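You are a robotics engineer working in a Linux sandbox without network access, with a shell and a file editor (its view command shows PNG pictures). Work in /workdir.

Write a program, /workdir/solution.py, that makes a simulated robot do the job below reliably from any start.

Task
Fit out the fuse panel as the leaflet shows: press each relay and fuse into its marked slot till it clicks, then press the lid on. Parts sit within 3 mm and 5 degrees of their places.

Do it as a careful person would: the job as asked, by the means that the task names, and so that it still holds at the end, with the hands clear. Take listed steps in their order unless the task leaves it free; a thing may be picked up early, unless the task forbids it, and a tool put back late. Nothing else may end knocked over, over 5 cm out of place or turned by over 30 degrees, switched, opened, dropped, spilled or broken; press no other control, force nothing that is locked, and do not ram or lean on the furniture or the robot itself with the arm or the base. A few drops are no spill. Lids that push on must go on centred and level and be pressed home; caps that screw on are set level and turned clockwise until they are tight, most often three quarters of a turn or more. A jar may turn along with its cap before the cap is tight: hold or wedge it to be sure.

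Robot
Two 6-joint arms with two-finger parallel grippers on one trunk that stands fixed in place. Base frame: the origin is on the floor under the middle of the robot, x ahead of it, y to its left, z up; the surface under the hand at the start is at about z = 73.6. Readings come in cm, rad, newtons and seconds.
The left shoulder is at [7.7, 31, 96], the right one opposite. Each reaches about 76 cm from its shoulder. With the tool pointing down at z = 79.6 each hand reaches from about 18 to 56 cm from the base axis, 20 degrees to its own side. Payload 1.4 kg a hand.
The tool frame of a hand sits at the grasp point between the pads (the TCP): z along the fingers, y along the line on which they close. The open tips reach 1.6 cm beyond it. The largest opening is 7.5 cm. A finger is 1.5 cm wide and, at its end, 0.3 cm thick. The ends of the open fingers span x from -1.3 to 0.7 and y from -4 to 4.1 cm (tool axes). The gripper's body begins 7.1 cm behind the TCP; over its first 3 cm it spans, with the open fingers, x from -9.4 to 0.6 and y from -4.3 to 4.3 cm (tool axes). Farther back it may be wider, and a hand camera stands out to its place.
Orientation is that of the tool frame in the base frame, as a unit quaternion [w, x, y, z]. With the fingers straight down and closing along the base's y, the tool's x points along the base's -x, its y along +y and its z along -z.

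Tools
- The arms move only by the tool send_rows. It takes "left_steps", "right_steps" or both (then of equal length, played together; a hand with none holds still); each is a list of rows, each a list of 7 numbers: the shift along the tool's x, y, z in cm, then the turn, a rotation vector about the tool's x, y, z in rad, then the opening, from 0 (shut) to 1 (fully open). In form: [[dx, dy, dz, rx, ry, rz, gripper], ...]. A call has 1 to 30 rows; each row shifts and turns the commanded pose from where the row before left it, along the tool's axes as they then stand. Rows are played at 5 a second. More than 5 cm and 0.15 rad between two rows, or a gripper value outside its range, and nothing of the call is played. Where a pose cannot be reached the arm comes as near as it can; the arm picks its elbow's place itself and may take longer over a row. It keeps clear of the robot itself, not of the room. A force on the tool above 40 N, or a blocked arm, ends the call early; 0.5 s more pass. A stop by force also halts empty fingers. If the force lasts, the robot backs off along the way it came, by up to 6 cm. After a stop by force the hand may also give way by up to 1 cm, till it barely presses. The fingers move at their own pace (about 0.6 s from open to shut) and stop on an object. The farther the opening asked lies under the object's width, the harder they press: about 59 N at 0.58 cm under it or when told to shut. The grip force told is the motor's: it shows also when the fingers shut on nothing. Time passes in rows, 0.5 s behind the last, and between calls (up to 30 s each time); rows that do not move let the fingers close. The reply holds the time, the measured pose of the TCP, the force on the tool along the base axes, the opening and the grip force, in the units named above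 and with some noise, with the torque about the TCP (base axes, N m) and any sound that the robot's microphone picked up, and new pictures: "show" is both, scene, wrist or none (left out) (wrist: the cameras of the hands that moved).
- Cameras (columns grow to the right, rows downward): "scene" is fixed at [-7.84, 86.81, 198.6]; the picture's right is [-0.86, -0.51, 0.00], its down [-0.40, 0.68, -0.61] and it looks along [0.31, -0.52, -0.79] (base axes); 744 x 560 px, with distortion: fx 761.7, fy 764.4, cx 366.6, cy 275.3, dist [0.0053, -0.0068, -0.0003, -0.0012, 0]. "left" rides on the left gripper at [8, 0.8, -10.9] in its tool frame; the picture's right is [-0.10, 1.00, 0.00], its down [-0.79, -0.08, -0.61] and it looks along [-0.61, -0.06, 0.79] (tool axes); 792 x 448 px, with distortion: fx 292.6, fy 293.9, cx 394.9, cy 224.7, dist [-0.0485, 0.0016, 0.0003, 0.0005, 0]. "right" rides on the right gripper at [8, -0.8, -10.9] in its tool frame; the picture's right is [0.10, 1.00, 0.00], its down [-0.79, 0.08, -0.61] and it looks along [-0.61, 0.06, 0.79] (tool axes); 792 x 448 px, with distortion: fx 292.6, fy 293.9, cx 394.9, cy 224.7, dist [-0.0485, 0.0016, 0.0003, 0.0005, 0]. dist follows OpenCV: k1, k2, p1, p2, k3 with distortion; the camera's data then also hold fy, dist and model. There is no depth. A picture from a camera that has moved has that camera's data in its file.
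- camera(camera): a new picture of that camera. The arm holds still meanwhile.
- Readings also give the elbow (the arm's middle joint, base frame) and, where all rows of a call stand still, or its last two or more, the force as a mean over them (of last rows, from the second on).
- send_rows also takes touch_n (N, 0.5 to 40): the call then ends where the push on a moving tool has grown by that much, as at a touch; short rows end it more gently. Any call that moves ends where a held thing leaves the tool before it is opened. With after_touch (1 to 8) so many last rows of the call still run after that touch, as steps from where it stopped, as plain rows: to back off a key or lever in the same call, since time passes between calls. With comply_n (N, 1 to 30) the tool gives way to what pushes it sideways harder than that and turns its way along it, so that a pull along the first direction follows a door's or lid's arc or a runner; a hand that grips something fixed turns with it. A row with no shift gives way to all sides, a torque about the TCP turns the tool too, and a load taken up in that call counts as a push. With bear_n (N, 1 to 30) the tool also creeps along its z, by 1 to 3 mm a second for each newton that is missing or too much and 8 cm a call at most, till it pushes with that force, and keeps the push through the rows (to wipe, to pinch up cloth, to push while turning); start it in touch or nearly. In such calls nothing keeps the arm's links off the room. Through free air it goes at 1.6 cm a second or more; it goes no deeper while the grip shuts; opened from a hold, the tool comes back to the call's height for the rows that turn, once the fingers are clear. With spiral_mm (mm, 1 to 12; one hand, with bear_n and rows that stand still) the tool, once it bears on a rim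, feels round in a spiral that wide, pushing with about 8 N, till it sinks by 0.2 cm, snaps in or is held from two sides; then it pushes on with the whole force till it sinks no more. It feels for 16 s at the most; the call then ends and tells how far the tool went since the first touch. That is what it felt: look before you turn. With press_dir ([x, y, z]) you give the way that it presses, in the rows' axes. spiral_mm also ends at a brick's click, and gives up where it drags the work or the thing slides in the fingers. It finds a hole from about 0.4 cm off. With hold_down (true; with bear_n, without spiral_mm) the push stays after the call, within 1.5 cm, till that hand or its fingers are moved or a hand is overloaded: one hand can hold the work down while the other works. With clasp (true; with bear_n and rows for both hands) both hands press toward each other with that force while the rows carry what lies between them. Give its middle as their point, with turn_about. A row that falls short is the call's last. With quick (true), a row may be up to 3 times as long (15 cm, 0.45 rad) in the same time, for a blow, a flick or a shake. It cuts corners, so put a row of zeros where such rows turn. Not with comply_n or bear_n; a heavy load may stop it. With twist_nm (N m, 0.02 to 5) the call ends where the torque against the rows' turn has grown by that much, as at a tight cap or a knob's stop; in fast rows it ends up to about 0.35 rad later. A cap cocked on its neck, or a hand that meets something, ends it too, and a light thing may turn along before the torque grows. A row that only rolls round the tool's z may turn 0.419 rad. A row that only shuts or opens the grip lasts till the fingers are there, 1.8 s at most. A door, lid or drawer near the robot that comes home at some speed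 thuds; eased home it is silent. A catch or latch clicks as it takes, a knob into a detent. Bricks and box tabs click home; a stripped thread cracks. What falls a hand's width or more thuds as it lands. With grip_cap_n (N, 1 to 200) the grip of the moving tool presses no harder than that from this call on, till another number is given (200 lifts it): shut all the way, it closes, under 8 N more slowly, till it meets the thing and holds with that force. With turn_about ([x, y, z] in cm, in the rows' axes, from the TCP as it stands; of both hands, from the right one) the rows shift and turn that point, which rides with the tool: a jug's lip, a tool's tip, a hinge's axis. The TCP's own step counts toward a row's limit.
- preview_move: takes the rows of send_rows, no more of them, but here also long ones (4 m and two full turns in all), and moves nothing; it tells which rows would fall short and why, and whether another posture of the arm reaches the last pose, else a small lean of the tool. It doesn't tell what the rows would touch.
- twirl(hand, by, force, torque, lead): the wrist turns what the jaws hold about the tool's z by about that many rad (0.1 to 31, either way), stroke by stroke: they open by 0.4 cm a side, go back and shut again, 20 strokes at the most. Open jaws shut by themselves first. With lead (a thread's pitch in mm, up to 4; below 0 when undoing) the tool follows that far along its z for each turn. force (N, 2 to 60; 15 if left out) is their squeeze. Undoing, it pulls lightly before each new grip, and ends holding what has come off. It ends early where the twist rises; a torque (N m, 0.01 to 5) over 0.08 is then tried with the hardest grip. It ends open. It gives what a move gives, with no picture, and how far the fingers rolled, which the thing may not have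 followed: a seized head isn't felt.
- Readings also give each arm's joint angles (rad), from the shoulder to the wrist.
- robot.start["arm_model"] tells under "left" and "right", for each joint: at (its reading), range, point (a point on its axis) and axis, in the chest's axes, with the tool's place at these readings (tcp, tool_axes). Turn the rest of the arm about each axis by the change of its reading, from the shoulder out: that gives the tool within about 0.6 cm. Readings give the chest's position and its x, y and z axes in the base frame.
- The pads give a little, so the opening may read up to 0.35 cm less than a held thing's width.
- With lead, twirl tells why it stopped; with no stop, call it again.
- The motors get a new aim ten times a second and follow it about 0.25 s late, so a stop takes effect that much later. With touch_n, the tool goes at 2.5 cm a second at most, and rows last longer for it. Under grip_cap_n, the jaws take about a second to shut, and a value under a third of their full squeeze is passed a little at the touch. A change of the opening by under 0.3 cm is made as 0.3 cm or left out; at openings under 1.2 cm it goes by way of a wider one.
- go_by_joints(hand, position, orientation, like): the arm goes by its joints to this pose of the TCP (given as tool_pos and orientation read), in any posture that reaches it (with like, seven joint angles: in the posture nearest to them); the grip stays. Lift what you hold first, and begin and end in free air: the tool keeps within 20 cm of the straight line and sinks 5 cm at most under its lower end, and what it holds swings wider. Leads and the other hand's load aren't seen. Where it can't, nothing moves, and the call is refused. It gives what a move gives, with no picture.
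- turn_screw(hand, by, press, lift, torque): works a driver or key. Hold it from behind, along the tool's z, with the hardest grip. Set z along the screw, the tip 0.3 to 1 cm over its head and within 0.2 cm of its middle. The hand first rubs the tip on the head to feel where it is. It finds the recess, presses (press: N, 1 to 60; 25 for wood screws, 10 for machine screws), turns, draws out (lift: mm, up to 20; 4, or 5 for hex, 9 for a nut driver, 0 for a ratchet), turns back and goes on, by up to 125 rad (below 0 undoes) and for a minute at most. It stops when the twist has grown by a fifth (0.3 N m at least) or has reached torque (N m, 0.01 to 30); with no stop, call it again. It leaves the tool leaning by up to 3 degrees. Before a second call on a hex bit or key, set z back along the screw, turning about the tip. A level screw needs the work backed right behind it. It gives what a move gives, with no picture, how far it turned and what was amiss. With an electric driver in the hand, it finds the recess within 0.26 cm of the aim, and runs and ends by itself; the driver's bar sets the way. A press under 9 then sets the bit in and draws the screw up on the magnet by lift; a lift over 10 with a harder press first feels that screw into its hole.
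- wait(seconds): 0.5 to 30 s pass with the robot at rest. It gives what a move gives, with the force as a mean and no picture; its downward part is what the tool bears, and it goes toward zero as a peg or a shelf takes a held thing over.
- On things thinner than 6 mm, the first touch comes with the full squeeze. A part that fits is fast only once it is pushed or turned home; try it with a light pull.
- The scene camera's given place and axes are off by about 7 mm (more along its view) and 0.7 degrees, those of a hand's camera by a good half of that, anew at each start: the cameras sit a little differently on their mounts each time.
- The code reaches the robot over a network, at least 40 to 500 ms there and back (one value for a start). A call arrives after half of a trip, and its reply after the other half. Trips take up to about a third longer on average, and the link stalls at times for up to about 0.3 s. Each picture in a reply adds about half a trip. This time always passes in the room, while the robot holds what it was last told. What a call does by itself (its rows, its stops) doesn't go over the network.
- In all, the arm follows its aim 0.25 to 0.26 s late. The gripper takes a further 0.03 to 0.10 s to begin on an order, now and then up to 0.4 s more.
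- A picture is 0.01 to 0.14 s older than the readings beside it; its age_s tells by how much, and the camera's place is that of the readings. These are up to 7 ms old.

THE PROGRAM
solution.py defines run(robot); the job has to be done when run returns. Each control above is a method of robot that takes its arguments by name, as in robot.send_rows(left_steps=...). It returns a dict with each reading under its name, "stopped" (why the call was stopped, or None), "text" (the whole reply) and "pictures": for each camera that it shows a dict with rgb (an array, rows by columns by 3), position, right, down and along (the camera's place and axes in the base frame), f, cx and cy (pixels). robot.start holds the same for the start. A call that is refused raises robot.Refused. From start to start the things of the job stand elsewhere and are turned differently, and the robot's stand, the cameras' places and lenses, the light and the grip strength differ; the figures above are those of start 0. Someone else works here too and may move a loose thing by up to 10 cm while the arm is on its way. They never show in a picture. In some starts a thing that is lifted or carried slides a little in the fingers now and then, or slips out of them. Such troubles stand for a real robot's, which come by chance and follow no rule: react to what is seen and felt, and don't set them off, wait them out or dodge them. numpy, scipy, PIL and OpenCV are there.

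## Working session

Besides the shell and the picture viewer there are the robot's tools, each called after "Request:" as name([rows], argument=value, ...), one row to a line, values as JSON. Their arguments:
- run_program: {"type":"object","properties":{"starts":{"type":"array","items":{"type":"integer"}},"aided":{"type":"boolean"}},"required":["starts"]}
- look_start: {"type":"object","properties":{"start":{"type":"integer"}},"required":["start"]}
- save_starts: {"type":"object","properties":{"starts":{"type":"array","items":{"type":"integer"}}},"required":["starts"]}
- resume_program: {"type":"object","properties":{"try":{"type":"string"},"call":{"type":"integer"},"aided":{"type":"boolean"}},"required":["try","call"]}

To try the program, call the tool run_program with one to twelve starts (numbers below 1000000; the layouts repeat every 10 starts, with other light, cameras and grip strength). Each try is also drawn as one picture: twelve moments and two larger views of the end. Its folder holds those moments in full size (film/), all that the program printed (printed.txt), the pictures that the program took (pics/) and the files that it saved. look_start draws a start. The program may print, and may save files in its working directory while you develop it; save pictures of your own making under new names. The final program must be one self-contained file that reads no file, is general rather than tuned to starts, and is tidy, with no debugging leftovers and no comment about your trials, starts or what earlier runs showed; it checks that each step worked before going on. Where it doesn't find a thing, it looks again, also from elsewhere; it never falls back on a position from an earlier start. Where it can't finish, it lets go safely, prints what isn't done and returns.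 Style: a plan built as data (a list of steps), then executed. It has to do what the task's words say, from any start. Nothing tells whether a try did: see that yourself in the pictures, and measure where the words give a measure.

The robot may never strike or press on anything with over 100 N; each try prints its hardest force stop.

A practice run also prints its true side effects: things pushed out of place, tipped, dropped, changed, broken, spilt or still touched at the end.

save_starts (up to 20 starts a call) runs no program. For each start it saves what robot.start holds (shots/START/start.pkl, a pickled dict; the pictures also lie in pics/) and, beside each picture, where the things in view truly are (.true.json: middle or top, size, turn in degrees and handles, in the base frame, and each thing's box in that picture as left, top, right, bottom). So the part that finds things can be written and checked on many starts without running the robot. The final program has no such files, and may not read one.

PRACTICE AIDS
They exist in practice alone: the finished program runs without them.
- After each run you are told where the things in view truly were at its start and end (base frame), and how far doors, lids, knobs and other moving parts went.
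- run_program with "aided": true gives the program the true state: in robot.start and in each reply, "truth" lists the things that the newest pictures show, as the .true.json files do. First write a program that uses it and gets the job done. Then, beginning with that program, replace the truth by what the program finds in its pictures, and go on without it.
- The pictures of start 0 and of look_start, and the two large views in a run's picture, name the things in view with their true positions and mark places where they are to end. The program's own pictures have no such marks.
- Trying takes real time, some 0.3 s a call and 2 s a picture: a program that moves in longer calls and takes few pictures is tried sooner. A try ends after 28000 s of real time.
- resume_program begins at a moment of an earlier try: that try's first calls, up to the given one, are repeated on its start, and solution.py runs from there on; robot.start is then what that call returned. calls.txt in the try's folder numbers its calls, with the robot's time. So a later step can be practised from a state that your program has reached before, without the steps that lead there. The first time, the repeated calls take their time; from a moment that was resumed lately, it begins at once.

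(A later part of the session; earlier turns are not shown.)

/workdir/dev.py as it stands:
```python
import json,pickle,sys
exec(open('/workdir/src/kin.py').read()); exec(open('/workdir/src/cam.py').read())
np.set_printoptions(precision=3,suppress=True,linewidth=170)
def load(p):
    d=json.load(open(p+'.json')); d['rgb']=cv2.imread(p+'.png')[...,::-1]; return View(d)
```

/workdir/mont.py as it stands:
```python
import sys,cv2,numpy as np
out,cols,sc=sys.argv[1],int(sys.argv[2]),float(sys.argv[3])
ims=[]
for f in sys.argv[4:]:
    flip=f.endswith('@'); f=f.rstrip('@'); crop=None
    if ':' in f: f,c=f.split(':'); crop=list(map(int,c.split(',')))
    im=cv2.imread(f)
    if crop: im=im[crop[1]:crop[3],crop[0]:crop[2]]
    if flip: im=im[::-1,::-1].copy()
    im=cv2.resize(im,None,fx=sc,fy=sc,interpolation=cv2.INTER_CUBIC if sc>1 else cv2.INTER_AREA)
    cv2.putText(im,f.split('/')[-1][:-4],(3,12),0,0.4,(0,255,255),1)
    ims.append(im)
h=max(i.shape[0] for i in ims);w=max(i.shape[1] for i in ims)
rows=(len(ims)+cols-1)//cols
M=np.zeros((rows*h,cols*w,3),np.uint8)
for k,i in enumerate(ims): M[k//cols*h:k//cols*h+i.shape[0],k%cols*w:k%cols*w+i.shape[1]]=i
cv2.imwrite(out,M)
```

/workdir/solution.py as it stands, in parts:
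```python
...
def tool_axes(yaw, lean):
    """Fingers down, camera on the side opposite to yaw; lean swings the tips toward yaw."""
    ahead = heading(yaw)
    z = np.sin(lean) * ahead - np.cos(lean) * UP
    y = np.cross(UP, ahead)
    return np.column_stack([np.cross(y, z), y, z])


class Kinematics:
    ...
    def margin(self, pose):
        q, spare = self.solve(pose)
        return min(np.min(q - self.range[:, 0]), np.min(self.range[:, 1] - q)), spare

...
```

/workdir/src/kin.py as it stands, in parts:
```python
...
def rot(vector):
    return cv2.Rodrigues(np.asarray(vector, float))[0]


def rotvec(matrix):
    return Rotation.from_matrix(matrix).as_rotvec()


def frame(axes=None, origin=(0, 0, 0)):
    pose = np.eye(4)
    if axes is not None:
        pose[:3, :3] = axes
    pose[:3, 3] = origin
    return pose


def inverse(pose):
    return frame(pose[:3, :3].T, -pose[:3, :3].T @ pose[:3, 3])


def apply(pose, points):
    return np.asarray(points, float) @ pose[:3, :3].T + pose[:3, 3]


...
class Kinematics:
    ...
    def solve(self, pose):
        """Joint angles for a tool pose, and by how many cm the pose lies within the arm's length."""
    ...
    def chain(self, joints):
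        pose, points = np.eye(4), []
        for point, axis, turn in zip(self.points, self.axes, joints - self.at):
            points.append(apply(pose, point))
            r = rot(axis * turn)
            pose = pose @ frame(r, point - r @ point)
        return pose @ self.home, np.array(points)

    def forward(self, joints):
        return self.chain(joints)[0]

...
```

```bash
cd /workdir; python3 - <<'E'
from dev import *
d=pickle.load(open('shots/0/start.pkl','rb'))
k=Kinematics(d['arm_model']['right'],frame(np.array(d['chest axes']).T,d['chest position']))
LOG=pickle.load(open('runs/004_start0/log.pkl','rb'))
for tag,h,r,cmd in LOG:
    if tag in('step','press'):
        q=np.array(r[h+'_joint angles'])[k.keep]
        print(tag[0],np.round(cmd[:3,3]-(50,4,82),1),np.round(np.array(r[h+'_tool_pos'])-(50,4,82),2),np.round((k.solve(cmd)[0]-q)*1000).astype(int), r[h+'_wrist_force'] if tag=='press' else '')
print(set(l.split(':')[0] for t,h,r,c in LOG for l in r['text'].split('\n')))
E
```

```text
s [0.1 0.  0. ] [ 0.03 -0.07  0.07] [-1  5 -8  5 -4 -1] 
s [0.2 0.  0. ] [ 0.13  0.03 -0.03] [-3  3 -6  4 -5 -2] 
s [0.3 0.  0. ] [0.36 0.16 0.07] [-2 -1  1  4 -4 -1] 
s [0.4 0.  0. ] [0.38 0.15 0.1 ] [-3  4 -5  6 -7 -2] 
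s [0.5 0.  0. ] [0.53 0.07 0.23] [-2  5 -4  5 -4  0] 
s [0.6 0.  0. ] [0.66 0.1  0.12] [-3  2 -2  7 -5 -2] 
s [0.5 0.  0. ] [0.6  0.18 0.16] [-3  2  1  5 -4  0] 
s [0.4 0.  0. ] [ 0.43 -0.08 -0.17] [ 0 -1 -5  6 -3  1] 
s [0.3 0.  0. ] [ 0.39 -0.03 -0.21] [ 0 -6  1  4 -2  2] 
s [0.2 0.  0. ] [ 0.23  0.06 -0.24] [-3 -6  1  4 -1  2] 
s [0.1 0.  0. ] [ 0.26  0.01 -0.27] [  1 -11   6   3   0   4] 
s [0. 0. 0.] [ 0.15 -0.06 -0.36] [  2 -11   8   1   1   6] 
s [-0.1  0.   0. ] [-0.05 -0.16 -0.53] [  4 -11   1   1   2   6] 
s [-0.2  0.   0. ] [-0.04 -0.19 -0.56] [  5 -14   6   0   2   8] 
s [-0.3  0.   0. ] [-0.18 -0.2  -0.5 ] [  5 -12   7  -2   3   9] 
s [-0.4  0.   0. ] [-0.23 -0.25 -0.51] [  6 -13   6  -2   4  10] 
s [-0.5  0.   0. ] [-0.45 -0.11 -0.58] [  2 -14   3   0   5   9] 
s [-0.6  0.   0. ] [-0.54 -0.21 -0.49] [  4 -11   3  -1   6  10] 
s [-0.5  0.   0. ] [-0.54 -0.21 -0.5 ] [ 2 -8 -2  0  5  9] 
s [-0.4  0.   0. ] [-0.44 -0.24 -0.48] [ 3 -6 -4  2  4  9] 
s [-0.3  0.   0. ] [-0.32 -0.19 -0.31] [ 4 -3 -4  3  3  8] 
s [-0.2  0.   0. ] [-0.15 -0.05 -0.12] [ 2  0 -1  3  2  7] 
s [-0.1  0.   0. ] [-0.11 -0.1  -0.12] [ 2  2 -6  4  2  6] 
s [0. 0. 0.] [-0.01 -0.02  0.03] [ 0  3 -6  4  1  5] 
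s [0.  0.1 0. ] [0.03 0.1  0.13] [ 1  5 -7  7  2  6] 
s [0.  0.2 0. ] [0.07 0.2  0.22] [ 2  6 -2  3  3  5] 
s [0.  0.3 0. ] [0.07 0.2  0.23] [ 4  8 -7  6  4  8] 
s [0.  0.4 0. ] [0.15 0.36 0.23] [ 3  6 -4  5  4  8] 
s [0.  0.5 0. ] [0.27 0.49 0.22] [5 1 2 5 5 9] 
s [0.  0.6 0. ] [0.25 0.66 0.18] [2 0 4 4 6 8] 
s [0.  0.5 0. ] [0.28 0.55 0.12] [ 3 -3  7  3  5  9] 
s [0.  0.4 0. ] [0.23 0.54 0.13] [ 1 -3 10  0  4  6] 
s [0.  0.3 0. ] [ 0.14  0.38 -0.09] [ 2 -6  8  0  4  4] 
s [0.  0.2 0. ] [ 0.1   0.25 -0.23] [ 0 -8  8 -2  3  5] 
s [0.  0.1 0. ] [ 0.01  0.05 -0.47] [  1 -11   2   2   2   4] 
s [ 0. -0.  0.] [ 0.05 -0.08 -0.52] [  0 -13   5   1   1   5] 
s [ 0.  -0.1  0. ] [ 0.08 -0.05 -0.39] [ -1 -12  10  -2   0   1] 
s [ 0.  -0.2  0. ] [ 0.09 -0.22 -0.43] [  1 -13  10  -5   0   3] 
s [ 0.  -0.3  0. ] [ 0.03 -0.39 -0.39] [  1 -10   7  -7  -1   2] 
s [ 0.  -0.4  0. ] [ 0.01 -0.42 -0.31] [ -1 -11   8  -7  -2   0] 
s [ 0.  -0.5  0. ] [-0.03 -0.62 -0.41] [ 0 -8  3 -4 -3  1] 
s [ 0.  -0.6  0. ] [-0.04 -0.61 -0.37] [-2 -9  3 -4 -4  0] 
s [ 0.  -0.5  0. ] [-0.12 -0.52 -0.41] [-2 -8  1 -3 -3  1] 
s [ 0.  -0.4  0. ] [-0.03 -0.57 -0.38] [ 1 -5 -2  0 -2  2] 
s [ 0.  -0.3  0. ] [ 0.09 -0.44 -0.19] [ 3 -3  0  3 -1  4] 
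s [ 0.  -0.2  0. ] [ 0.08 -0.41 -0.17] [ 4  0 -4  5  0  5] 
s [ 0.  -0.1  0. ] [ 0.21 -0.27  0.03] [ 6  2 -4  7  1  6] 
s [ 0. -0.  0.] [ 0.14 -0.18  0.01] [ 4  5 -7  8  2  8] 
s [ 0.  -0.   0.1] [ 0.18 -0.05  0.19] [4 1 0 4 2 8] 
s [ 0.  -0.   0.2] [ 0.24 -0.1   0.25] [ 4  1 -2  7  2  8] 
s [ 0.  -0.   0.3] [ 0.14 -0.04  0.24] [ 2 -3  0  5  2  8] 
s [ 0.  -0.   0.4] [ 0.15 -0.07  0.27] [ 2 -3 -1  8  2  8] 
s [ 0.  -0.   0.5] [ 0.13 -0.11  0.24] [ 2 -4 -2  7  2  8] 
s [ 0.  -0.   0.6] [ 0.15 -0.11  0.28] [ 4 -6  1  6  2  8] 
s [ 0.  -0.   0.5] [ 0.15 -0.12  0.26] [ 4 -6  2  4  2  8] 
s [ 0.  -0.   0.4] [ 0.15 -0.12  0.26] [ 4 -5  3  1  2  8] 
s [ 0.  -0.   0.3] [ 0.11 -0.06  0.25] [ 2 -3  4 -2  2  6] 
s [ 0.  -0.   0.2] [ 0.15 -0.06  0.28] [ 2  1  3 -2  2  8] 
s [ 0.  -0.   0.1] [ 0.14 -0.02  0.26] [ 2  1  4 -5  2  6] 
s [ 0. -0.  0.] [ 0.08 -0.12  0.1 ] [ 2  3 -2 -1  2  8] 
s [ 0.  -0.  -0.1] [ 0.1  -0.08  0.12] [ 2  4 -1 -2  2  6] 
s [ 0.  -0.  -0.2] [ 0.08 -0.06  0.  ] [ 2  4  0 -3  2  6] 
s [ 0.  -0.  -0.3] [ 0.12 -0.02 -0.03] [ 2  4  1 -3  2  6] 
s [ 0.  -0.  -0.4] [ 0.12 -0.02 -0.02] [ 2  6  2 -5  2  6] 
s [ 0.  -0.  -0.5] [ 0.1   0.   -0.09] [ 2  8  1 -3  2  6] 
s [ 0.  -0.  -0.6] [ 0.12  0.01 -0.12] [ 2  9  2 -6  2  6] 
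s [ 0.  -0.  -0.5] [ 0.12  0.01 -0.12] [ 2  7  1 -3  2  6] 
s [ 0.  -0.  -0.4] [ 0.14  0.01 -0.14] [2 5 2 0 2 6] 
s [ 0.  -0.  -0.3] [ 0.14  0.01 -0.13] [ 2  3 -1  2  2  6] 
s [ 0.  -0.  -0.2] [ 0.29 -0.14 -0.04] [5 1 0 4 4 8] 
s [ 0.  -0.  -0.1] [ 0.19 -0.02 -0.05] [ 2  0 -1  7  2  8] 
s [ 0. -0.  0.] [ 0.17 -0.01 -0.06] [ 2 -2  1  4  2  6] 
p [-3.5  1.  -1. ] [-3.43  0.95 -1.44] [  3 -13   8  -4   1   3] [2.8, 3.2, -1.5]
p [-3.5  1.  -1.4] [-3.42  0.91 -1.63] [ 3 -6  5 -3  3  3] [-0.2, 0.8, -0.3]
p [-3.5  1.  -1.8] [-3.34  1.06 -1.54] [ 3  3  8 -8  3  3] [-0.5, -0.9, 1.1]
p [-3.5  1.  -2.2] [-3.32  1.1  -1.67] [ 1  9  6 -7  3  3] [0.5, -0.8, 1.0]
p [-3.5  1.  -2.6] [-3.43  1.01 -2.28] [ 1  9 -2 -1  3  3] [0.2, -0.2, 0.8]
p [-3.5  1.  -3. ] [-3.4   1.   -2.55] [ 3 10 -3 -1  1  3] [-0.2, -0.3, 1.2]
p [-3.5  1.  -3.4] [-3.38  0.99 -2.58] [  3  19   1 -12   1   3] [-2.3, -2.0, 4.0]
p [-3.5  1.  -3.8] [-3.35  0.96 -2.6 ] [  3  26   3 -21   1   3] [-4.4, -3.3, 5.2]
p [-3.5  1.  -4.2] [-3.31  0.91 -2.65] [ -1  32   5 -29 -13   3] [-6.0, -4.7, 7.4]
p [-3.5  1.  -4.6] [-3.3   0.9  -2.66] [ -1  42   6 -40 -13   3] [-5.7, -5.1, 8.5]
p [-3.5  1.  -5. ] [-3.28  0.89 -2.69] [ -1  51   7 -48 -16   7] [-6.1, -5.2, 10.1]
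p [-3.5  1.  -5.4] [-3.31  0.95 -2.74] [ -8  56   8 -56 -35   7] [-8.3, -6.0, 11.2]
p [-3.5  1.  -5.8] [-3.3   0.95 -2.77] [ -8  65   9 -66 -35   8] [-9.0, -4.8, 13.1]
p [-3.5  1.  -6.2] [-3.32  0.96 -2.81] [-10  73   9 -72 -42   8] [-10.0, -6.8, 15.2]
p [-3.5  1.  -6.6] [-3.33  0.99 -2.84] [-15  79  11 -80 -58  10] [-12.9, -7.4, 16.0]
{'right_grip_force', "left joints allow a turn about the tool's z of", 'right_joint angles', "right joints allow a turn about the tool's z of", 'right_orientation', 'right_mean force', 'left_elbow', 'right_tool_pos', 'left_grip_force', 'right_wrist_force', 'right_moment', 'chest position', 'left_tool_pos', 'left_wrist_force', 'right_width', 'left_joint angles', 'chest axes', 'left_moment', 'left_width', 'left_mean force', 'clock', 'left_orientation', 'right_elbow'}
```

```bash
cd /workdir; cat >> src/kin.py <<'E'

    def jacobian(self, joints):
        pose, axes = np.eye(4), []
        tool, points = self.chain(joints)
        for axis, turn in zip(self.axes, joints - self.at):
            axes.append(pose[:3, :3] @ axis)
            pose = pose @ frame(rot(axis * turn))
        return np.vstack([np.cross(axes, tool[:3, 3] - points).T, np.transpose(axes)])
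E
python3 - <<'E'
from dev import *
for s in (0,10):
  d=pickle.load(open(f'shots/{s}/start.pkl','rb'))
  k=Kinematics(d['arm_model']['right'],frame(np.array(d['chest axes']).T,d['chest position']))
  LOG=pickle.load(open(f'runs/004_start{s}/log.pkl','rb'))
  E=[];T=[]
  for tag,h,r,cmd in LOG:
    if tag in('press',):
        q=np.array(r[h+'_joint angles'])[k.keep]
        J=k.jacobian(q); J[:3]/=100
        t=-J.T@np.r_[r.get(h+'_mean force',r[h+'_wrist_force']),r[h+'_moment']]
        E.append(k.solve(cmd)[0]-q);T.append(t)
  E=np.array(E);T=np.array(T)
  print(np.c_[E*1000,T][-8:].round(2))
  print([np.polyfit(E[:,i],T[:,i],1).round(2) for i in range(6)])
E
grep -n -A22 "^clock" runs/004_start10/printed.txt | grep right
```

```text
[[  3.17  26.33   3.11 -21.16   1.14   2.83  -0.06   2.02  -0.13  -0.51  -0.28   0.09]
 [ -0.83  32.46   4.78 -28.96 -12.86   2.83   0.1    2.62  -0.2   -0.68  -0.46   0.09]
 [ -0.83  41.71   6.21 -39.64 -12.86   2.83  -0.14   3.17   0.14  -0.59  -0.42   0.1 ]
 [ -0.83  51.09   7.39 -48.2  -15.86   6.83  -0.42   3.92   0.44  -0.5   -0.43   0.1 ]
 [ -7.83  55.6    8.33 -55.64 -34.86   6.83  -0.62   4.17   0.07  -0.8   -0.6    0.14]
 [ -7.83  65.23   9.02 -65.96 -34.86   7.83  -0.92   5.29   0.76  -0.56  -0.55   0.09]
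 [ -9.83  72.98   9.46 -72.16 -41.86   7.83  -0.79   5.74   0.37  -0.98  -0.76   0.25]
 [-14.83  78.86  10.66 -80.24 -57.86   9.83  -1.24   6.31   0.42  -0.99  -0.83   0.15]]
[array([71.53, -0.14]), array([70.82,  0.4 ]), array([31.66,  0.12]), array([14.66,  0.1 ]), array([13.32, -0.14]), array([17.44,  0.01])]
[[  4.4    9.85  11.29 -11.67   5.26   5.03  -0.06   1.35   0.54   0.06  -0.12   0.04]
 [  3.4   18.98  11.98 -17.49   1.26   5.03  -0.22   2.3    1.01   0.16  -0.17   0.07]
 [  3.4   28.23  11.42 -26.18   0.26   5.03  -0.24   2.71   1.29   0.3   -0.15   0.03]
 [  1.4   35.61  12.62 -32.76  -8.74   5.03  -0.27   3.05   1.01   0.02  -0.28   0.05]
 [  1.4   43.12  11.57 -40.22 -12.74   5.03  -0.28   3.9    0.96  -0.15  -0.43   0.07]
 [ -2.6   50.76  12.28 -46.56 -20.74   5.03  -0.35   4.34   1.04  -0.19  -0.46   0.11]
 [ -2.6   60.51  12.74 -56.78 -22.74   7.03  -0.54   4.81   0.91  -0.36  -0.49   0.09]
 [ -7.6   65.39  12.95 -59.87 -38.74   8.03  -0.77   5.16   0.67  -0.68  -0.59   0.28]]
[array([64.52, -0.31]), array([70.21,  0.67]), array([117.09,  -0.54]), array([7.92, 0.12]), array([12.88, -0.17]), array([56.2 , -0.22])]
150-right_tool_pos: [46.88, 5.11, 78.71]
151-right_orientation: [0.398, -0.055, 0.916, 0.014]
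152-right_wrist_force: [-9.3, -5.8, 14.6]
153-right_mean force: [-8.77, -5.69, 13.79]
154-right_moment: [-0.09, 0.18, 0.02]
155-right_width: 0.0
156-right_grip_force: 42.3
157-right_joint angles: [0.824, 0.838, 0.0, 1.592, 0.038, 2.079, 0.524]
158-right_elbow: [20.71, -14.09, 113.68]
159-right joints allow a turn about the tool's z of: [1.396, -2.618]
162-right cmd [46.5  5.  90. ] err [ 0.09 -0.04 -0.52] [-0.652  0.206 -0.066] F [-3.7, -4.4, -2.4] w 0.0 201.1
```

```bash
cd /workdir; cat > src/cam.py <<'E'


def blur(image, sigma):
    return cv2.GaussianBlur(image, (0, 0), sigma)


def nudge(pose, step):
    """The pose after a shift and a turn along its own axes."""
    return pose @ frame(rot(step[3:6]), step[:3])


class View:
    """One picture, freed of its lens distortion, with the pose of its camera."""

    def __init__(self, picture):
        raw = np.ascontiguousarray(picture["rgb"], np.uint8)
        self.size = raw.shape[1::-1]
        self.lens = np.array([[picture["f"], 0, picture["cx"]],
                              [0, picture.get("fy", picture["f"]), picture["cy"]], [0, 0, 1]], float)
        dist = np.array(picture.get("dist", np.zeros(5)), float)
        maps = cv2.initUndistortRectifyMap(self.lens, dist, None, self.lens, self.size, cv2.CV_32FC1)
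        self.rgb = cv2.remap(raw.astype(np.float32), *maps, cv2.INTER_CUBIC, borderMode=cv2.BORDER_REPLICATE).clip(0, 255)
        self.grey = self.rgb.mean(axis=2)
        axes = np.column_stack([picture["right"], picture["down"], picture["along"]])
        self.pose = frame(Rotation.from_matrix(axes).as_matrix(), picture["position"])

    def pixels(self, local):
        point = np.asarray(local) @ self.lens.T
        return point[..., :2] / np.maximum(point[..., 2:], 0.5)

    def project(self, points):
        return self.pixels(apply(inverse(self.pose), points))

    def rays(self, pixels):
        pixels = np.asarray(pixels, float)
        return np.concatenate([pixels, np.ones_like(pixels[..., :1])], -1) @ np.linalg.inv(self.lens).T

    def on_level(self, pixels, height):
        rays = self.rays(pixels) @ self.pose[:3, :3].T
        return self.pose[:3, 3] + rays * (height - self.pose[2, 3]) / rays[..., 2:]

    def inside(self, pixels, border=0):
        return np.all((pixels >= border) & (pixels <= np.array(self.size) - 1 - border), axis=-1)
E
cat > src/panel.py <<'E'


PITCH = 4.4
PANEL_HALF = np.array([6.6, 11.0])
KINDS = {
    "FAN": (150, 150, 150), "MAIN": (225, 225, 220), "PUMP": (150, 90, 55),
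    "20 A": (235, 215, 50), "30 A": (65, 185, 75), "40 A": (240, 140, 45),
    "50 A": (205, 50, 40), "60 A": (50, 110, 205),
}
LEAFLET = [["FAN", "FAN", "MAIN", "PUMP", "PUMP"],
           ["60 A", "40 A", "50 A", "40 A", "60 A"],
           ["20 A", "30 A", "30 A", "50 A", "20 A"]]
LABEL_SIZE = {"FAN": (2.1, 0.78), "MAIN": (2.45, 0.7), "PUMP": (2.5, 0.62)}
FUSE_LABEL_SIZE = (2.14, 0.78)


def slot_centre(row, column):
    return np.array([(1 - row) * PITCH, (2 - column) * PITCH, 0.0])


class PanelPrint:
    """The marks on the panel's top, drawn to scale. Panel axes: x to the relay row, y to the left, z up."""

    SCALE = 40

    def __init__(self, layout):
        fine = 3 * self.SCALE
        sheet = np.full((*(2 * fine * PANEL_HALF).round().astype(int), 3), 55, np.float32)

        def area(centre, depth, width):
            low = ((PANEL_HALF - centre[:2] - [depth / 2, width / 2]) * fine).round().astype(int)
            high = ((PANEL_HALF - centre[:2] + [depth / 2, width / 2]) * fine).round().astype(int)
            return np.s_[low[0]:high[0], low[1]:high[1]]

        exact = np.zeros(sheet.shape[:2], np.float32)
        for row, column in np.ndindex(3, 5):
            kind, centre = layout[row][column], slot_centre(row, column)
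            depth, width = (3.1, 3.1) if row == 0 else (1.25, 3.25)
            exact[area(centre + [0.125, 0, 0], depth + 0.55, width + 0.7)] = 1
            sheet[area(centre, depth + 0.1, width + 0.1)] = KINDS[kind]
            sheet[area(centre, depth - 0.1, width - 0.1)] = 55
            for x in ((-0.8, 0.8) if row == 0 else (0.0,)):
                for y in (-0.8, 0.8):
                    sheet[area(centre + [x, y, 0], 0.27, 0.73 if row == 0 else 0.9)] = 5
            length, height = LABEL_SIZE.get(kind, FUSE_LABEL_SIZE)
            patch = sheet[area(centre - [2.03 if row == 0 else 1.13, 0, 0], height, length)]
            patch += 175 * self.lettering(kind, patch.shape[1::-1])[..., None]
        self.rgb = cv2.resize(sheet, None, fx=1 / 3, fy=1 / 3, interpolation=cv2.INTER_AREA)
        self.grey = self.rgb.mean(axis=2) - 55
        self.exact = cv2.resize(exact, None, fx=1 / 3, fy=1 / 3, interpolation=cv2.INTER_AREA)
        step = 1 / self.SCALE
        self.to_panel = np.array([[0, -step, PANEL_HALF[0] - step / 2], [-step, 0, PANEL_HALF[1] - step / 2], [0, 0, 1]])

    @staticmethod
    def lettering(text, size):
        strip = np.zeros((160, 520), np.uint8)
        x = 30
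        for letter in text:
            glyph = np.zeros((160, 160), np.uint8)
            cv2.putText(glyph, letter, (20, 125), cv2.FONT_HERSHEY_SIMPLEX, 4, 1, 19)
            used = np.flatnonzero(glyph.any(axis=0))
            width = {"M": 100, "A": 98, "N": 85, "U": 86, "F": 74, "P": 81, "I": 20, " ": 14}.get(letter, 69)
            if len(used):
                strip[:, x:x + width] = cv2.resize(glyph[:, used[0]:used[-1] + 1], (width, 160))
            x += width + {"F": 0, "A": 13, "M": 16, "I": 19, "U": 18, "P": 14}.get(letter, 12)
        left, top, width, height = cv2.boundingRect(strip)
        return cv2.resize(strip[top:top + height, left:left + width].astype(np.float32), size, interpolation=cv2.INTER_AREA)

    def render(self, image, lens, local, size, fine=1):
        grow = np.array([[fine, 0, (fine - 1) / 2], [0, fine, (fine - 1) / 2], [0, 0, 1]])
        warp = grow @ lens @ local[:3, [0, 1, 3]] @ self.to_panel
        drawn = cv2.warpPerspective(image, warp, (size[0] * fine, size[1] * fine))
        return cv2.resize(drawn, tuple(size), interpolation=cv2.INTER_AREA)

    def search(self, view, local, clear, reach):
        """The pose after the turn of the camera that brings the drawn marks onto those in the picture."""
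        lens = np.array([[0.5, 0, -0.25], [0, 0.5, -0.25], [0, 0, 1]]) @ view.lens
        small = cv2.resize(view.rgb, None, fx=0.5, fy=0.5, interpolation=cv2.INTER_AREA)
        size = small.shape[1::-1]
        seen = blur(small, 1.0) - blur(small, 3.0)
        seen /= np.sqrt(blur((seen ** 2).sum(axis=2), 6) + 30)[..., None]
        seen *= cv2.resize(clear, size, interpolation=cv2.INTER_AREA)[..., None]
        pad = int(reach / 2)
        seen = cv2.copyMakeBorder(seen, pad, pad, pad, pad, cv2.BORDER_CONSTANT)
        found = []
        for roll in (-0.05, 0.0, 0.05):
            for lift in (-0.8, 0.0, 0.8):
                trial = frame(rot([0, 0, roll])) @ local @ frame(None, [0, 0, lift])
                drawn = self.render(self.rgb - 55, lens, trial, size, 3)
                drawn = blur(drawn, 1.0) - blur(drawn, 3.0)
                score = cv2.matchTemplate(seen, drawn, cv2.TM_CCORR) / (np.linalg.norm(drawn) + 1)
                _, best, _, where = cv2.minMaxLoc(score)
                x, y = (np.array(where) - pad) / lens[0, 0] * trial[2, 3]
                found.append((best, frame(None, [x, y, 0]) @ trial))
        return [pose for _, pose in sorted(found, key=lambda item: -item[0])]

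    def align(self, view, local, clear, stages=((2, 1.6, 8), (2, 0.8, 5), (1, 0.8, 4))):
        """Refines the panel's pose in the camera's frame; also gives the share of marks that match and their information."""
        share, information = 0.0, np.zeros((6, 6))
        for shrink, sigma, rounds in stages:
            corners = view.pixels(apply(local, [[x * 7.4, y * 11.8, 0] for x in (-1, 1) for y in (-1, 1)]))
            low = np.clip(corners.min(axis=0) - 10, 0, view.size).astype(int)
            size = (np.clip(corners.max(axis=0) + 10, 0, view.size).astype(int) - low) // shrink
            if size.min() < 12:
                return local, 0.0, information
            window = np.s_[low[1]:low[1] + size[1] * shrink, low[0]:low[0] + size[0] * shrink]
            shift = -(low + (shrink - 1) / 2) / shrink
            lens = np.array([[1 / shrink, 0, shift[0]], [0, 1 / shrink, shift[1]], [0, 0, 1]]) @ view.lens
            grey = cv2.resize(view.grey[window], tuple(size), interpolation=cv2.INTER_AREA)
            free = cv2.resize(clear[window], tuple(size), interpolation=cv2.INTER_AREA) > 0.9
            for _ in range(rounds):
                mask = cv2.erode(self.render(np.ones_like(self.grey), lens, local, size), np.ones((3, 3))) * free

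                def detail(image):
                    return blur(image * mask, sigma) / (blur(mask, sigma) + 1e-3) - blur(image * mask, 3.5 * sigma) / (blur(mask, 3.5 * sigma) + 1e-3)

                def around(image):
                    return cv2.blur(cv2.blur(image * mask, (13, 13)), (13, 13))

                seen = detail(grey)
                drawn = detail(blur(self.render(self.grey, lens, local, size, 2 + shrink), 0.7 / shrink))
                both, own, other = around(seen * drawn), around(drawn ** 2) + 2, around(seen ** 2) + 2
                gain = np.clip(both / own, 0.25, 2)
                match = np.clip(both / np.sqrt(own * other), 0, 1)
                slope_y, slope_x = np.gradient((seen + gain * drawn) / 2)
                weight = mask * (match ** 2 + 0.02) / (other * (1.05 - match ** 2))
                if shrink == 1:
                    weight *= 0.1 + self.render(self.exact, lens, local, size)
                v, u = np.nonzero((cv2.erode(mask, np.ones((3, 3))) > 0.9) & (cv2.dilate(np.abs(drawn), np.ones((3, 3))) > 2))
                if len(u) < 150:
                    return local, 0.0, information
                flat = np.column_stack([u, v, np.ones(len(u))]) @ np.linalg.inv(lens @ local[:3, [0, 1, 3]]).T
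                points = flat / flat[:, 2:] * [1, 1, 0]
                gx, gy = slope_x[v, u], slope_y[v, u]
                pull = np.column_stack([gx * lens[0, 0], gy * lens[1, 1], gx * (lens[0, 2] - u) + gy * (lens[1, 2] - v)])
                pull = pull * flat[:, 2:] @ local[:3, :3]
                jacobian = np.hstack([pull, np.cross(points, pull)])
                weighted = jacobian.T * weight[v, u] / (12 * sigma ** 2)
                information = weighted @ jacobian
                step = np.linalg.solve(information + np.diag([2, 2, 2, 400, 400, 400]), weighted @ (gain * drawn - seen)[v, u])
                local = nudge(local, step)
                share = float(np.average(match[v, u], weights=drawn[v, u] ** 2))
                if np.abs(step * [1, 1, 1, 8, 8, 8]).max() < 0.004 * shrink ** 2:
                    break
        return local, share, information
E
cat >> dev.py <<'E'
exec(open('/workdir/src/panel.py').read())
def rpose(r,h):
    w,x,y,z=r[h+'_orientation']; return frame(Rotation.from_quat([x,y,z,w]).as_matrix(),r[h+'_tool_pos'])
E
cat > t1.py <<'E'
from dev import *
import time
P=PanelPrint(LEAFLET)
out={}
acc=0;wsum=0
for s in (0,10):
  G=frame(rot([0,0,.123]),[50.2,7.8,78.4-(s==10)*.45])
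  LOG=pickle.load(open(f'runs/004_start{s}/log.pkl','rb'))
  res=[]
  for tag,h,r,cmd in LOG:
    if tag=='step': continue
    v=View(r['pictures'][h]); t=time.time()
    clear=np.ones_like(v.grey); clear[390:]=0
    best=None
    for c in P.search(v,inverse(v.pose)@G,clear,50)[:3]:
        o=P.align(v,c,clear)
        if best is None or o[1]>best[1]: best=o
        if o[1]>.7: break
    W=v.pose@best[0]
    if s==0: print(tag,h[0],round(best[1],2),W[:3,3].round(2),np.degrees(rotvec(W[:3,:3])).round(2),round(time.time()-t,1))
    res.append((tag,h,np.array(r[h+'_joint angles']),rpose(r,h),cmd,v.pose,*best))
    if tag=='pose' and best[1]>.6:
        H=v.lens@best[0][:3,[0,1,3]]@P.to_panel
        res[-1]+=(cv2.warpPerspective(v.rgb,H,P.grey.shape[::-1],flags=cv2.WARP_INVERSE_MAP|cv2.INTER_CUBIC),)
  out[s]=[x[:9] for x in res]
  if s==0: med=np.median([x[9] for x in res if len(x)>9 and x[1]=='right'],axis=0)
pickle.dump(out,open('v/fits.pkl','wb')); np.save('v/med.npy',med)
cv2.imwrite('v/a.png',np.vstack([med,P.rgb])[...,::-1])
E
python3 t1.py
```

```text
pose r 0.93 [50.24  7.84 78.06] [-0.14 -0.4   7.09] 0.2
pose r 0.92 [50.39  7.79 78.27] [ 0.43 -0.27  7.07] 0.2
pose r 0.91 [50.18  8.08 78.37] [ 0.36 -0.06  7.22] 0.2
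pose r 0.9 [50.62  7.95 78.38] [ 0.39 -0.12  7.32] 0.2
pose r 0.92 [50.69  7.71 78.28] [ 0.27 -0.46  7.01] 0.2
pose r 0.93 [50.69  7.73 78.24] [ 0.58 -0.54  7.04] 0.2
pose r 0.91 [50.67  7.83 78.31] [ 0.38 -0.59  7.23] 0.2
pose r 0.91 [50.21  8.28 78.25] [-0.02 -0.1   7.04] 0.2
pose r 0.9 [50.35  7.81 78.31] [0.36 0.06 7.12] 0.2
pose r 0.91 [50.64  7.82 78.37] [ 0.35 -0.27  7.22] 0.2
pose r 0.92 [50.86  7.83 78.36] [ 0.68 -0.09  7.13] 0.2
pose r 0.93 [50.36  7.96 78.32] [ 0.12 -0.01  7.18] 0.2
pose r 0.93 [50.39  7.92 78.38] [ 0.51 -0.06  7.04] 0.2
pose r 0.92 [50.26  7.92 78.24] [-0.06  0.07  7.14] 0.2
pose r 0.92 [50.31  7.83 78.27] [ 0.26 -0.2   7.04] 0.2
pose r 0.94 [50.6   8.04 78.35] [ 0.61 -0.26  7.36] 0.2
press r 0.92 [50.15  7.97 78.22] [-0.11 -0.13  6.79] 0.2
press r 0.92 [50.17  7.93 78.15] [-0.15 -0.07  6.8 ] 0.2
press r 0.92 [50.13  7.96 78.15] [-0.18 -0.08  6.83] 0.2
press r 0.92 [50.13  7.99 78.11] [-0.2  -0.05  6.84] 0.2
press r 0.92 [50.12  7.97 78.14] [-0.17 -0.04  6.85] 0.2
press r 0.92 [50.15  7.94 78.13] [-0.2  -0.07  6.78] 0.2
press r 0.92 [50.16  7.92 78.1 ] [-0.22 -0.06  6.78] 0.2
press r 0.92 [50.19  7.87 78.07] [-0.2  -0.04  6.76] 0.2
press r 0.92 [50.23  7.83 78.02] [-0.2   0.03  6.61] 0.2
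press r 0.92 [50.24  7.83 78.01] [-0.2   0.03  6.61] 0.2
press r 0.92 [50.27  7.8  77.97] [-0.19  0.07  6.64] 0.2
press r 0.92 [50.25  7.85 77.93] [-0.1   0.18  6.7 ] 0.2
press r 0.92 [50.25  7.84 77.9 ] [-0.09  0.22  6.69] 0.2
press r 0.92 [50.25  7.83 77.87] [-0.06  0.22  6.74] 0.2
press r 0.92 [50.24  7.85 77.86] [-0.03  0.3   6.74] 0.2
pose l 0.9 [51.03  7.5  78.  ] [-0.94 -0.79  5.09] 0.2
pose l 0.8 [50.92  7.82 77.85] [-0.73 -1.13  5.42] 0.2
pose l 0.89 [51.07  7.27 78.24] [-0.93 -0.8   4.93] 0.2
pose l 0.92 [50.95  7.35 78.34] [-0.76 -0.81  5.11] 0.2
pose l 0.87 [51.18  7.58 78.01] [-0.91 -1.04  5.24] 0.2
pose l 0.89 [51.06  7.27 78.03] [-1.04 -0.54  4.92] 0.2
pose l 0.86 [51.01  7.62 78.08] [-0.98 -0.99  5.29] 0.2
pose l 0.87 [51.17  7.49 77.89] [-1.22 -0.79  5.21] 0.2
pose l 0.91 [51.    7.34 78.31] [-0.63 -0.91  4.97] 0.2
pose l 0.86 [50.64  7.85 77.8 ] [-0.47 -0.74  5.38] 0.2
pose l 0.92 [50.94  7.27 78.29] [-0.87 -0.51  5.08] 0.2
pose l 0.89 [51.17  7.32 77.96] [-1.18 -0.65  5.17] 0.2
pose l 0.89 [50.91  7.01 77.96] [-1.08 -0.11  5.03] 0.2
pose l 0.9 [51.15  7.4  78.14] [-0.97 -0.58  5.2 ] 0.2
pose l 0.91 [51.14  7.51 78.  ] [-1.09 -0.6   5.19] 0.2
pose l 0.9 [50.64  7.33 78.09] [-0.73 -0.56  5.08] 0.2[ WARN:0@19.381] global loadsave.cpp:1063 imwrite_ Unsupported depth image for selected encoder is fallbacked to CV_8U.
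```

View /workdir/v/a.png

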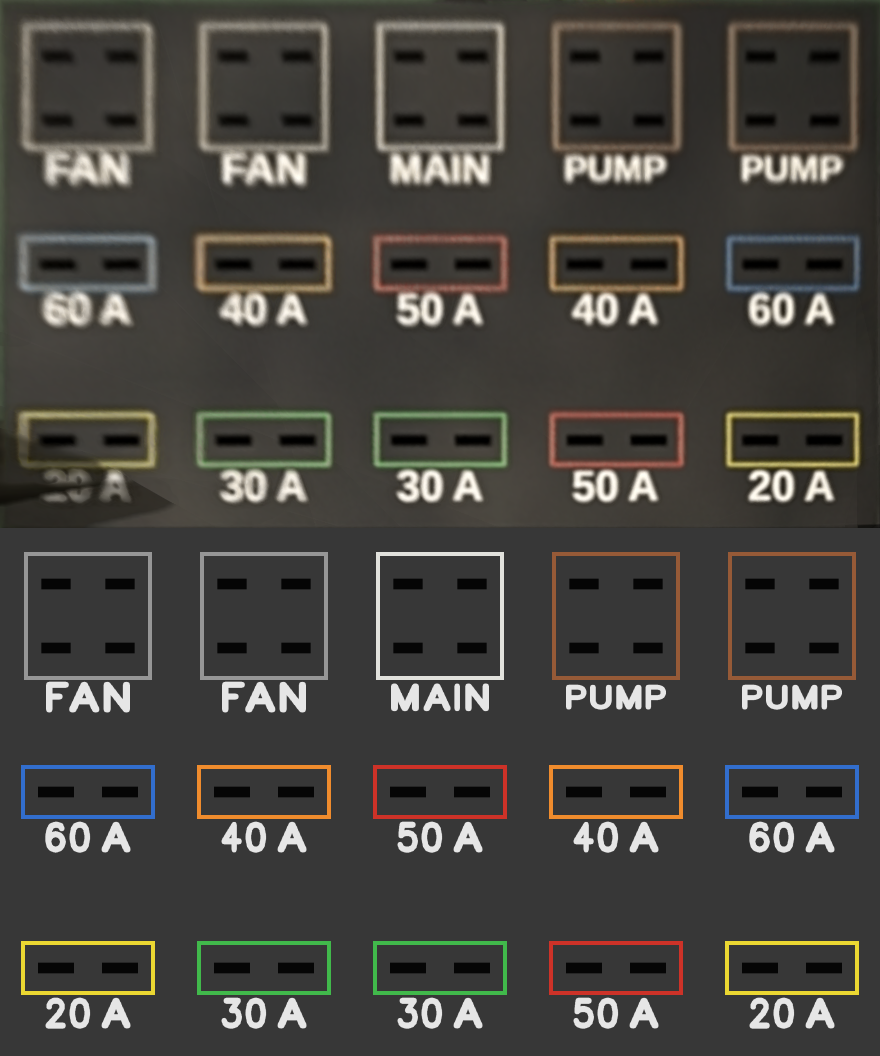

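```bash
cd /workdir; cat > t2.py <<'E'
from dev import *
from scipy.optimize import least_squares
out=pickle.load(open('v/fits.pkl','rb'))
for s in out:
  d=pickle.load(open(f'shots/{s}/start.pkl','rb'))
  K={h:Kinematics(d['arm_model'][h],frame(np.array(d['chest axes']).T,d['chest position'])) for h in('left','right')}
  obs=[o for o in out[s] if o[0]=='pose' and o[7]>.7]
  M={}
  for h in K:
    ms=[inverse(o[3])@o[5] for o in obs if o[1]==h]
    M[h]=frame(Rotation.from_matrix([m[:3,:3] for m in ms]).mean().as_matrix(),np.mean([m[:3,3] for m in ms],0))
    print(h,M[h][:3,3],np.std([m[:3,3] for m in ms],0),'fk',np.std([K[h].forward(o[2][K[h].keep])[:3,3]-o[3][:3,3] for o in obs if o[1]==h],0))
    W=[o[5]@o[6] for o in obs if o[1]==h]
    print('  raw',np.mean([w[:3,3] for w in W],0),np.std([w[:3,3] for w in W],0),np.degrees(np.mean([rotvec(w[:3,:3]) for w in W],0)),np.degrees(np.std([rotvec(w[:3,:3]) for w in W],0)))
  def grav(k,q):
    T,p=k.chain(q); J=k.jacobian(q); ax=J[3:].T
    ms=[(1,1.2,(p[1]+p[2])/2),(2,1.0,(p[2]+p[3])/2),(3,.45,p[4]),(4,.4,p[5]),(5,.6,apply(T,[-4,0,-9]))]
    return np.array([sum(m*np.cross(c-p[j],[0,0,-.0981])@ax[j] for i,m,c in ms if i>=j) for j in range(6)])
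  pre=[]
  for o in obs:
    k=K[o[1]]; q=k.solve(o[5]@inverse(M[o[1]]))[0]; pre.append((q,grav(k,q),np.sign(k.solve(o[4])[0]-q)))
  for name,sg,sb,ss in (('off',1e-7,1e-7,1e-7),('+flex',.005,1e-7,1e-7),('+back',.005,.005,1e-7),('+scale',.005,.005,.02)):
    sig=np.r_[[.03]*6,[.4]*3,[.01]*3,[sg]*6,[sb]*6]
    def res(p,raw=False):
        G=frame(rot([0,0,p[3]]),p[:3]); R=[]
        for o,(q,g,b) in zip(obs,pre):
            a=p[5:29] if o[1]=='left' else p[29:]; a=a*sig
            bb=np.tanh(g/.1); bb[0]=b[0]; bb[5]=b[5]
            C=K[o[1]].forward(q+a[:6]+a[12:18]*g+a[18:]*bb)@nudge(M[o[1]],a[6:12])
            L=o[6].copy(); L[:3,3]*=1+p[4]*ss
            E=inverse(G)@C@L
            R.append(np.r_[E[:3,3],np.degrees(rotvec(E[:3,:3]))])
        R=np.array(R)
        return R if raw else np.r_[(R/[.05,.05,.05,.1,.1,.1]).ravel(),p[4:]]
    r=least_squares(res,np.r_[50,8,78,.1,np.zeros(49)])
    print(name,r.x[:4],r.x[4]*ss,res(r.x,True).std(0))
    if name=='+back':
      for a in (r.x[5:29]*sig,r.x[29:]*sig): print('    ',np.degrees(a[:6]).round(1),a[6:9].round(2),np.degrees(a[9:12]).round(1),(a[12:18]*1e3).round(1),(a[18:]*1e3).round(1))
E
python3 t2.py
```

```text
left [  7.894   0.854 -10.931] [0.016 0.02  0.012] fk [0.025 0.019 0.038]
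  raw [50.999  7.433 78.062] [0.161 0.207 0.159] [-0.909 -0.721  5.145] [0.196 0.24  0.142]
right [  7.903  -0.826 -10.917] [0.014 0.022 0.011] fk [0.035 0.025 0.033]
  raw [50.465  7.896 78.297] [0.206 0.139 0.079] [ 0.318 -0.206  7.14 ] [0.231 0.199 0.102]
off [50.612  8.138 77.454  0.107] 1.966725002357157e-12 [0.054 0.067 0.064 0.09  0.108 0.107]
+flex [50.588  8.066 77.541  0.106] 4.180245063808656e-12 [0.05  0.066 0.061 0.086 0.093 0.108]
+back [50.616  8.126 77.514  0.107] 1.0328802546672096e-12 [0.031 0.043 0.059 0.077 0.072 0.094]
     [-0.5 -0.1  0.3 -0.3  0.4  0.4] [-0.22 -0.26  0.09] [0.2 0.2 0.2] [ 0.  -0.1  1.   0.9 -1.   0.2] [-0.3 -0.   0.1 12.7  1.3 -0.4]
     [ 0.4 -0.  -0.4 -0.3  0.7  1.1] [ 0.11 -0.21  0.55] [ 0.1 -0.   0.1] [ 0.   0.5  1.5  4.8  0.2 -0. ] [-1.6 -0.  -0.2 -0.1  2.  -0.5]
+scale [50.615  8.128 77.515  0.107] 0.0018623674373360898 [0.031 0.043 0.06  0.078 0.072 0.094]
left [  7.893   0.859 -10.94 ] [0.014 0.015 0.02 ] fk [0.033 0.031 0.036]
  raw [51.138  6.999 76.889] [0.218 0.261 0.215] [-0.746 -0.72   5.367] [0.205 0.31  0.123]
right [  7.901  -0.831 -10.926] [0.011 0.017 0.019] fk [0.032 0.033 0.038]
  raw [50.408  8.208 77.319] [0.12  0.247 0.118] [-0.001 -0.342  7.303] [0.332 0.338 0.136]
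off [50.625  8.132 77.031  0.105] -1.1569838105409455e-12 [0.06  0.072 0.072 0.091 0.129 0.116]
+flex [50.642  8.044 77.021  0.104] 8.063159004198927e-15 [0.056 0.072 0.068 0.096 0.105 0.116]
+back [50.681  8.067 77.037  0.105] -1.9165978949455494e-12 [0.036 0.036 0.067 0.093 0.085 0.092]
     [-0.5  0.4 -0.8 -0.3  0.5  0. ] [ 0.26  0.23 -0.64] [ 0.1 -0.1 -0.3] [ 0.  -0.4  3.5  0.4 -0.1 -0.1] [-1.3  0.2 -0.4 15.   1.6  0.3]
     [ 0.3  0.1 -0.5 -0.3  0.6  1.2] [-0.42  0.22  0.24] [ 0.1 -0.   0.4] [-0.   0.4  1.6  3.4  0.1  0. ] [-1.6  0.  -0.2 -0.1  2.2 -0.7]
+scale [50.682  8.066 77.037  0.105] -0.0006901701278469446 [0.036 0.036 0.067 0.093 0.085 0.092]
```

```bash
cd /workdir
python3 - <<'E'
from dev import *
d=pickle.load(open('shots/0/start.pkl','rb'))
k=Kinematics(d['arm_model']['right'],frame(np.array(d['chest axes']).T,d['chest position']))
print('radial range by lean (rows) and yaw rel. radial (cols)')
yaws=range(0,181,15)
print('    ',' '.join(f'{y:5d}' for y in yaws))
for z,leans in((75.3,(-45,-42,-35,-25,-10,0,15,30,40,45)),(80,(0,20,30,48,55,65))):
 print(z)
 for lean in leans:
    row=[]
    for y in yaws:
        ok=[r for r in range(5,80) if (lambda m:m[0]>.06 and m[1]>.3)(k.margin(frame(tool_axes(np.radians(y),np.radians(lean)),[6+r,-30,z])))]
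        row.append(f'{ok[0]:2d}-{ok[-1]:2d}' if ok else '     ')
    print(f'{lean:4d}',' '.join(row))
E
```

```text
radial range by lean (rows) and yaw rel. radial (cols)
         0    15    30    45    60    75    90   105   120   135   150   165   180
75.3
 -45  5-27  5-27  5-29  5-32  5-36  5-42  5-48  5-54  5-60  5-31  5-13  5-11      
 -42  5-28  5-29  5-30  5-33  5-37  5-43  5-49  5-55  5-60  5-30  5-11  5- 9      
 -35  5-32  5-32  5-34  5-37  5-40  5-45  5-50  5-55  5-60  5-29  5- 7  5- 6      
 -25  5-37  5-38  5-39  5-41  5-44  5-47  5-51  5-55  5-59 18-26                  
 -10  5-44  5-44  5-45  5-46  5-48  7-50  9-52 11-54 14-57 17-18                  
   0  8-48  8-48  8-49  8-50  9-50 10-51 11-53 12-54 13-42                        
  15 14-55 14-55 14-54 13-54 13-54 12-53 12-53 11-52                              
  30 20-61 20-61 19-60 17-58 14-57 12-54 12-52 37-50                              
  40 25-65 24-64 22-63 19-61 14-58 13-55 21-51                                    
  45 26-67 26-66 24-65 20-63 12-59 16-55 27-51                                    
80
   0  5-48  5-48  5-48  5-49  5-50  6-51  7-52  8-53 10-42 11-11                  
  20 13-56 12-56 12-56 11-55  9-54  8-53  7-52 10-51                              
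  30 18-61 17-60 16-59 13-58 10-56  8-54 12-52 37-49                              
  48 27-68 26-67 23-66 17-63 13-59 17-55 31-50                                    
  55 30-70 29-69 26-68 13-65 16-61 22-55 43-48                                    
  65 32-73 31-72 29-70 16-67 20-62 30-55                                          
```

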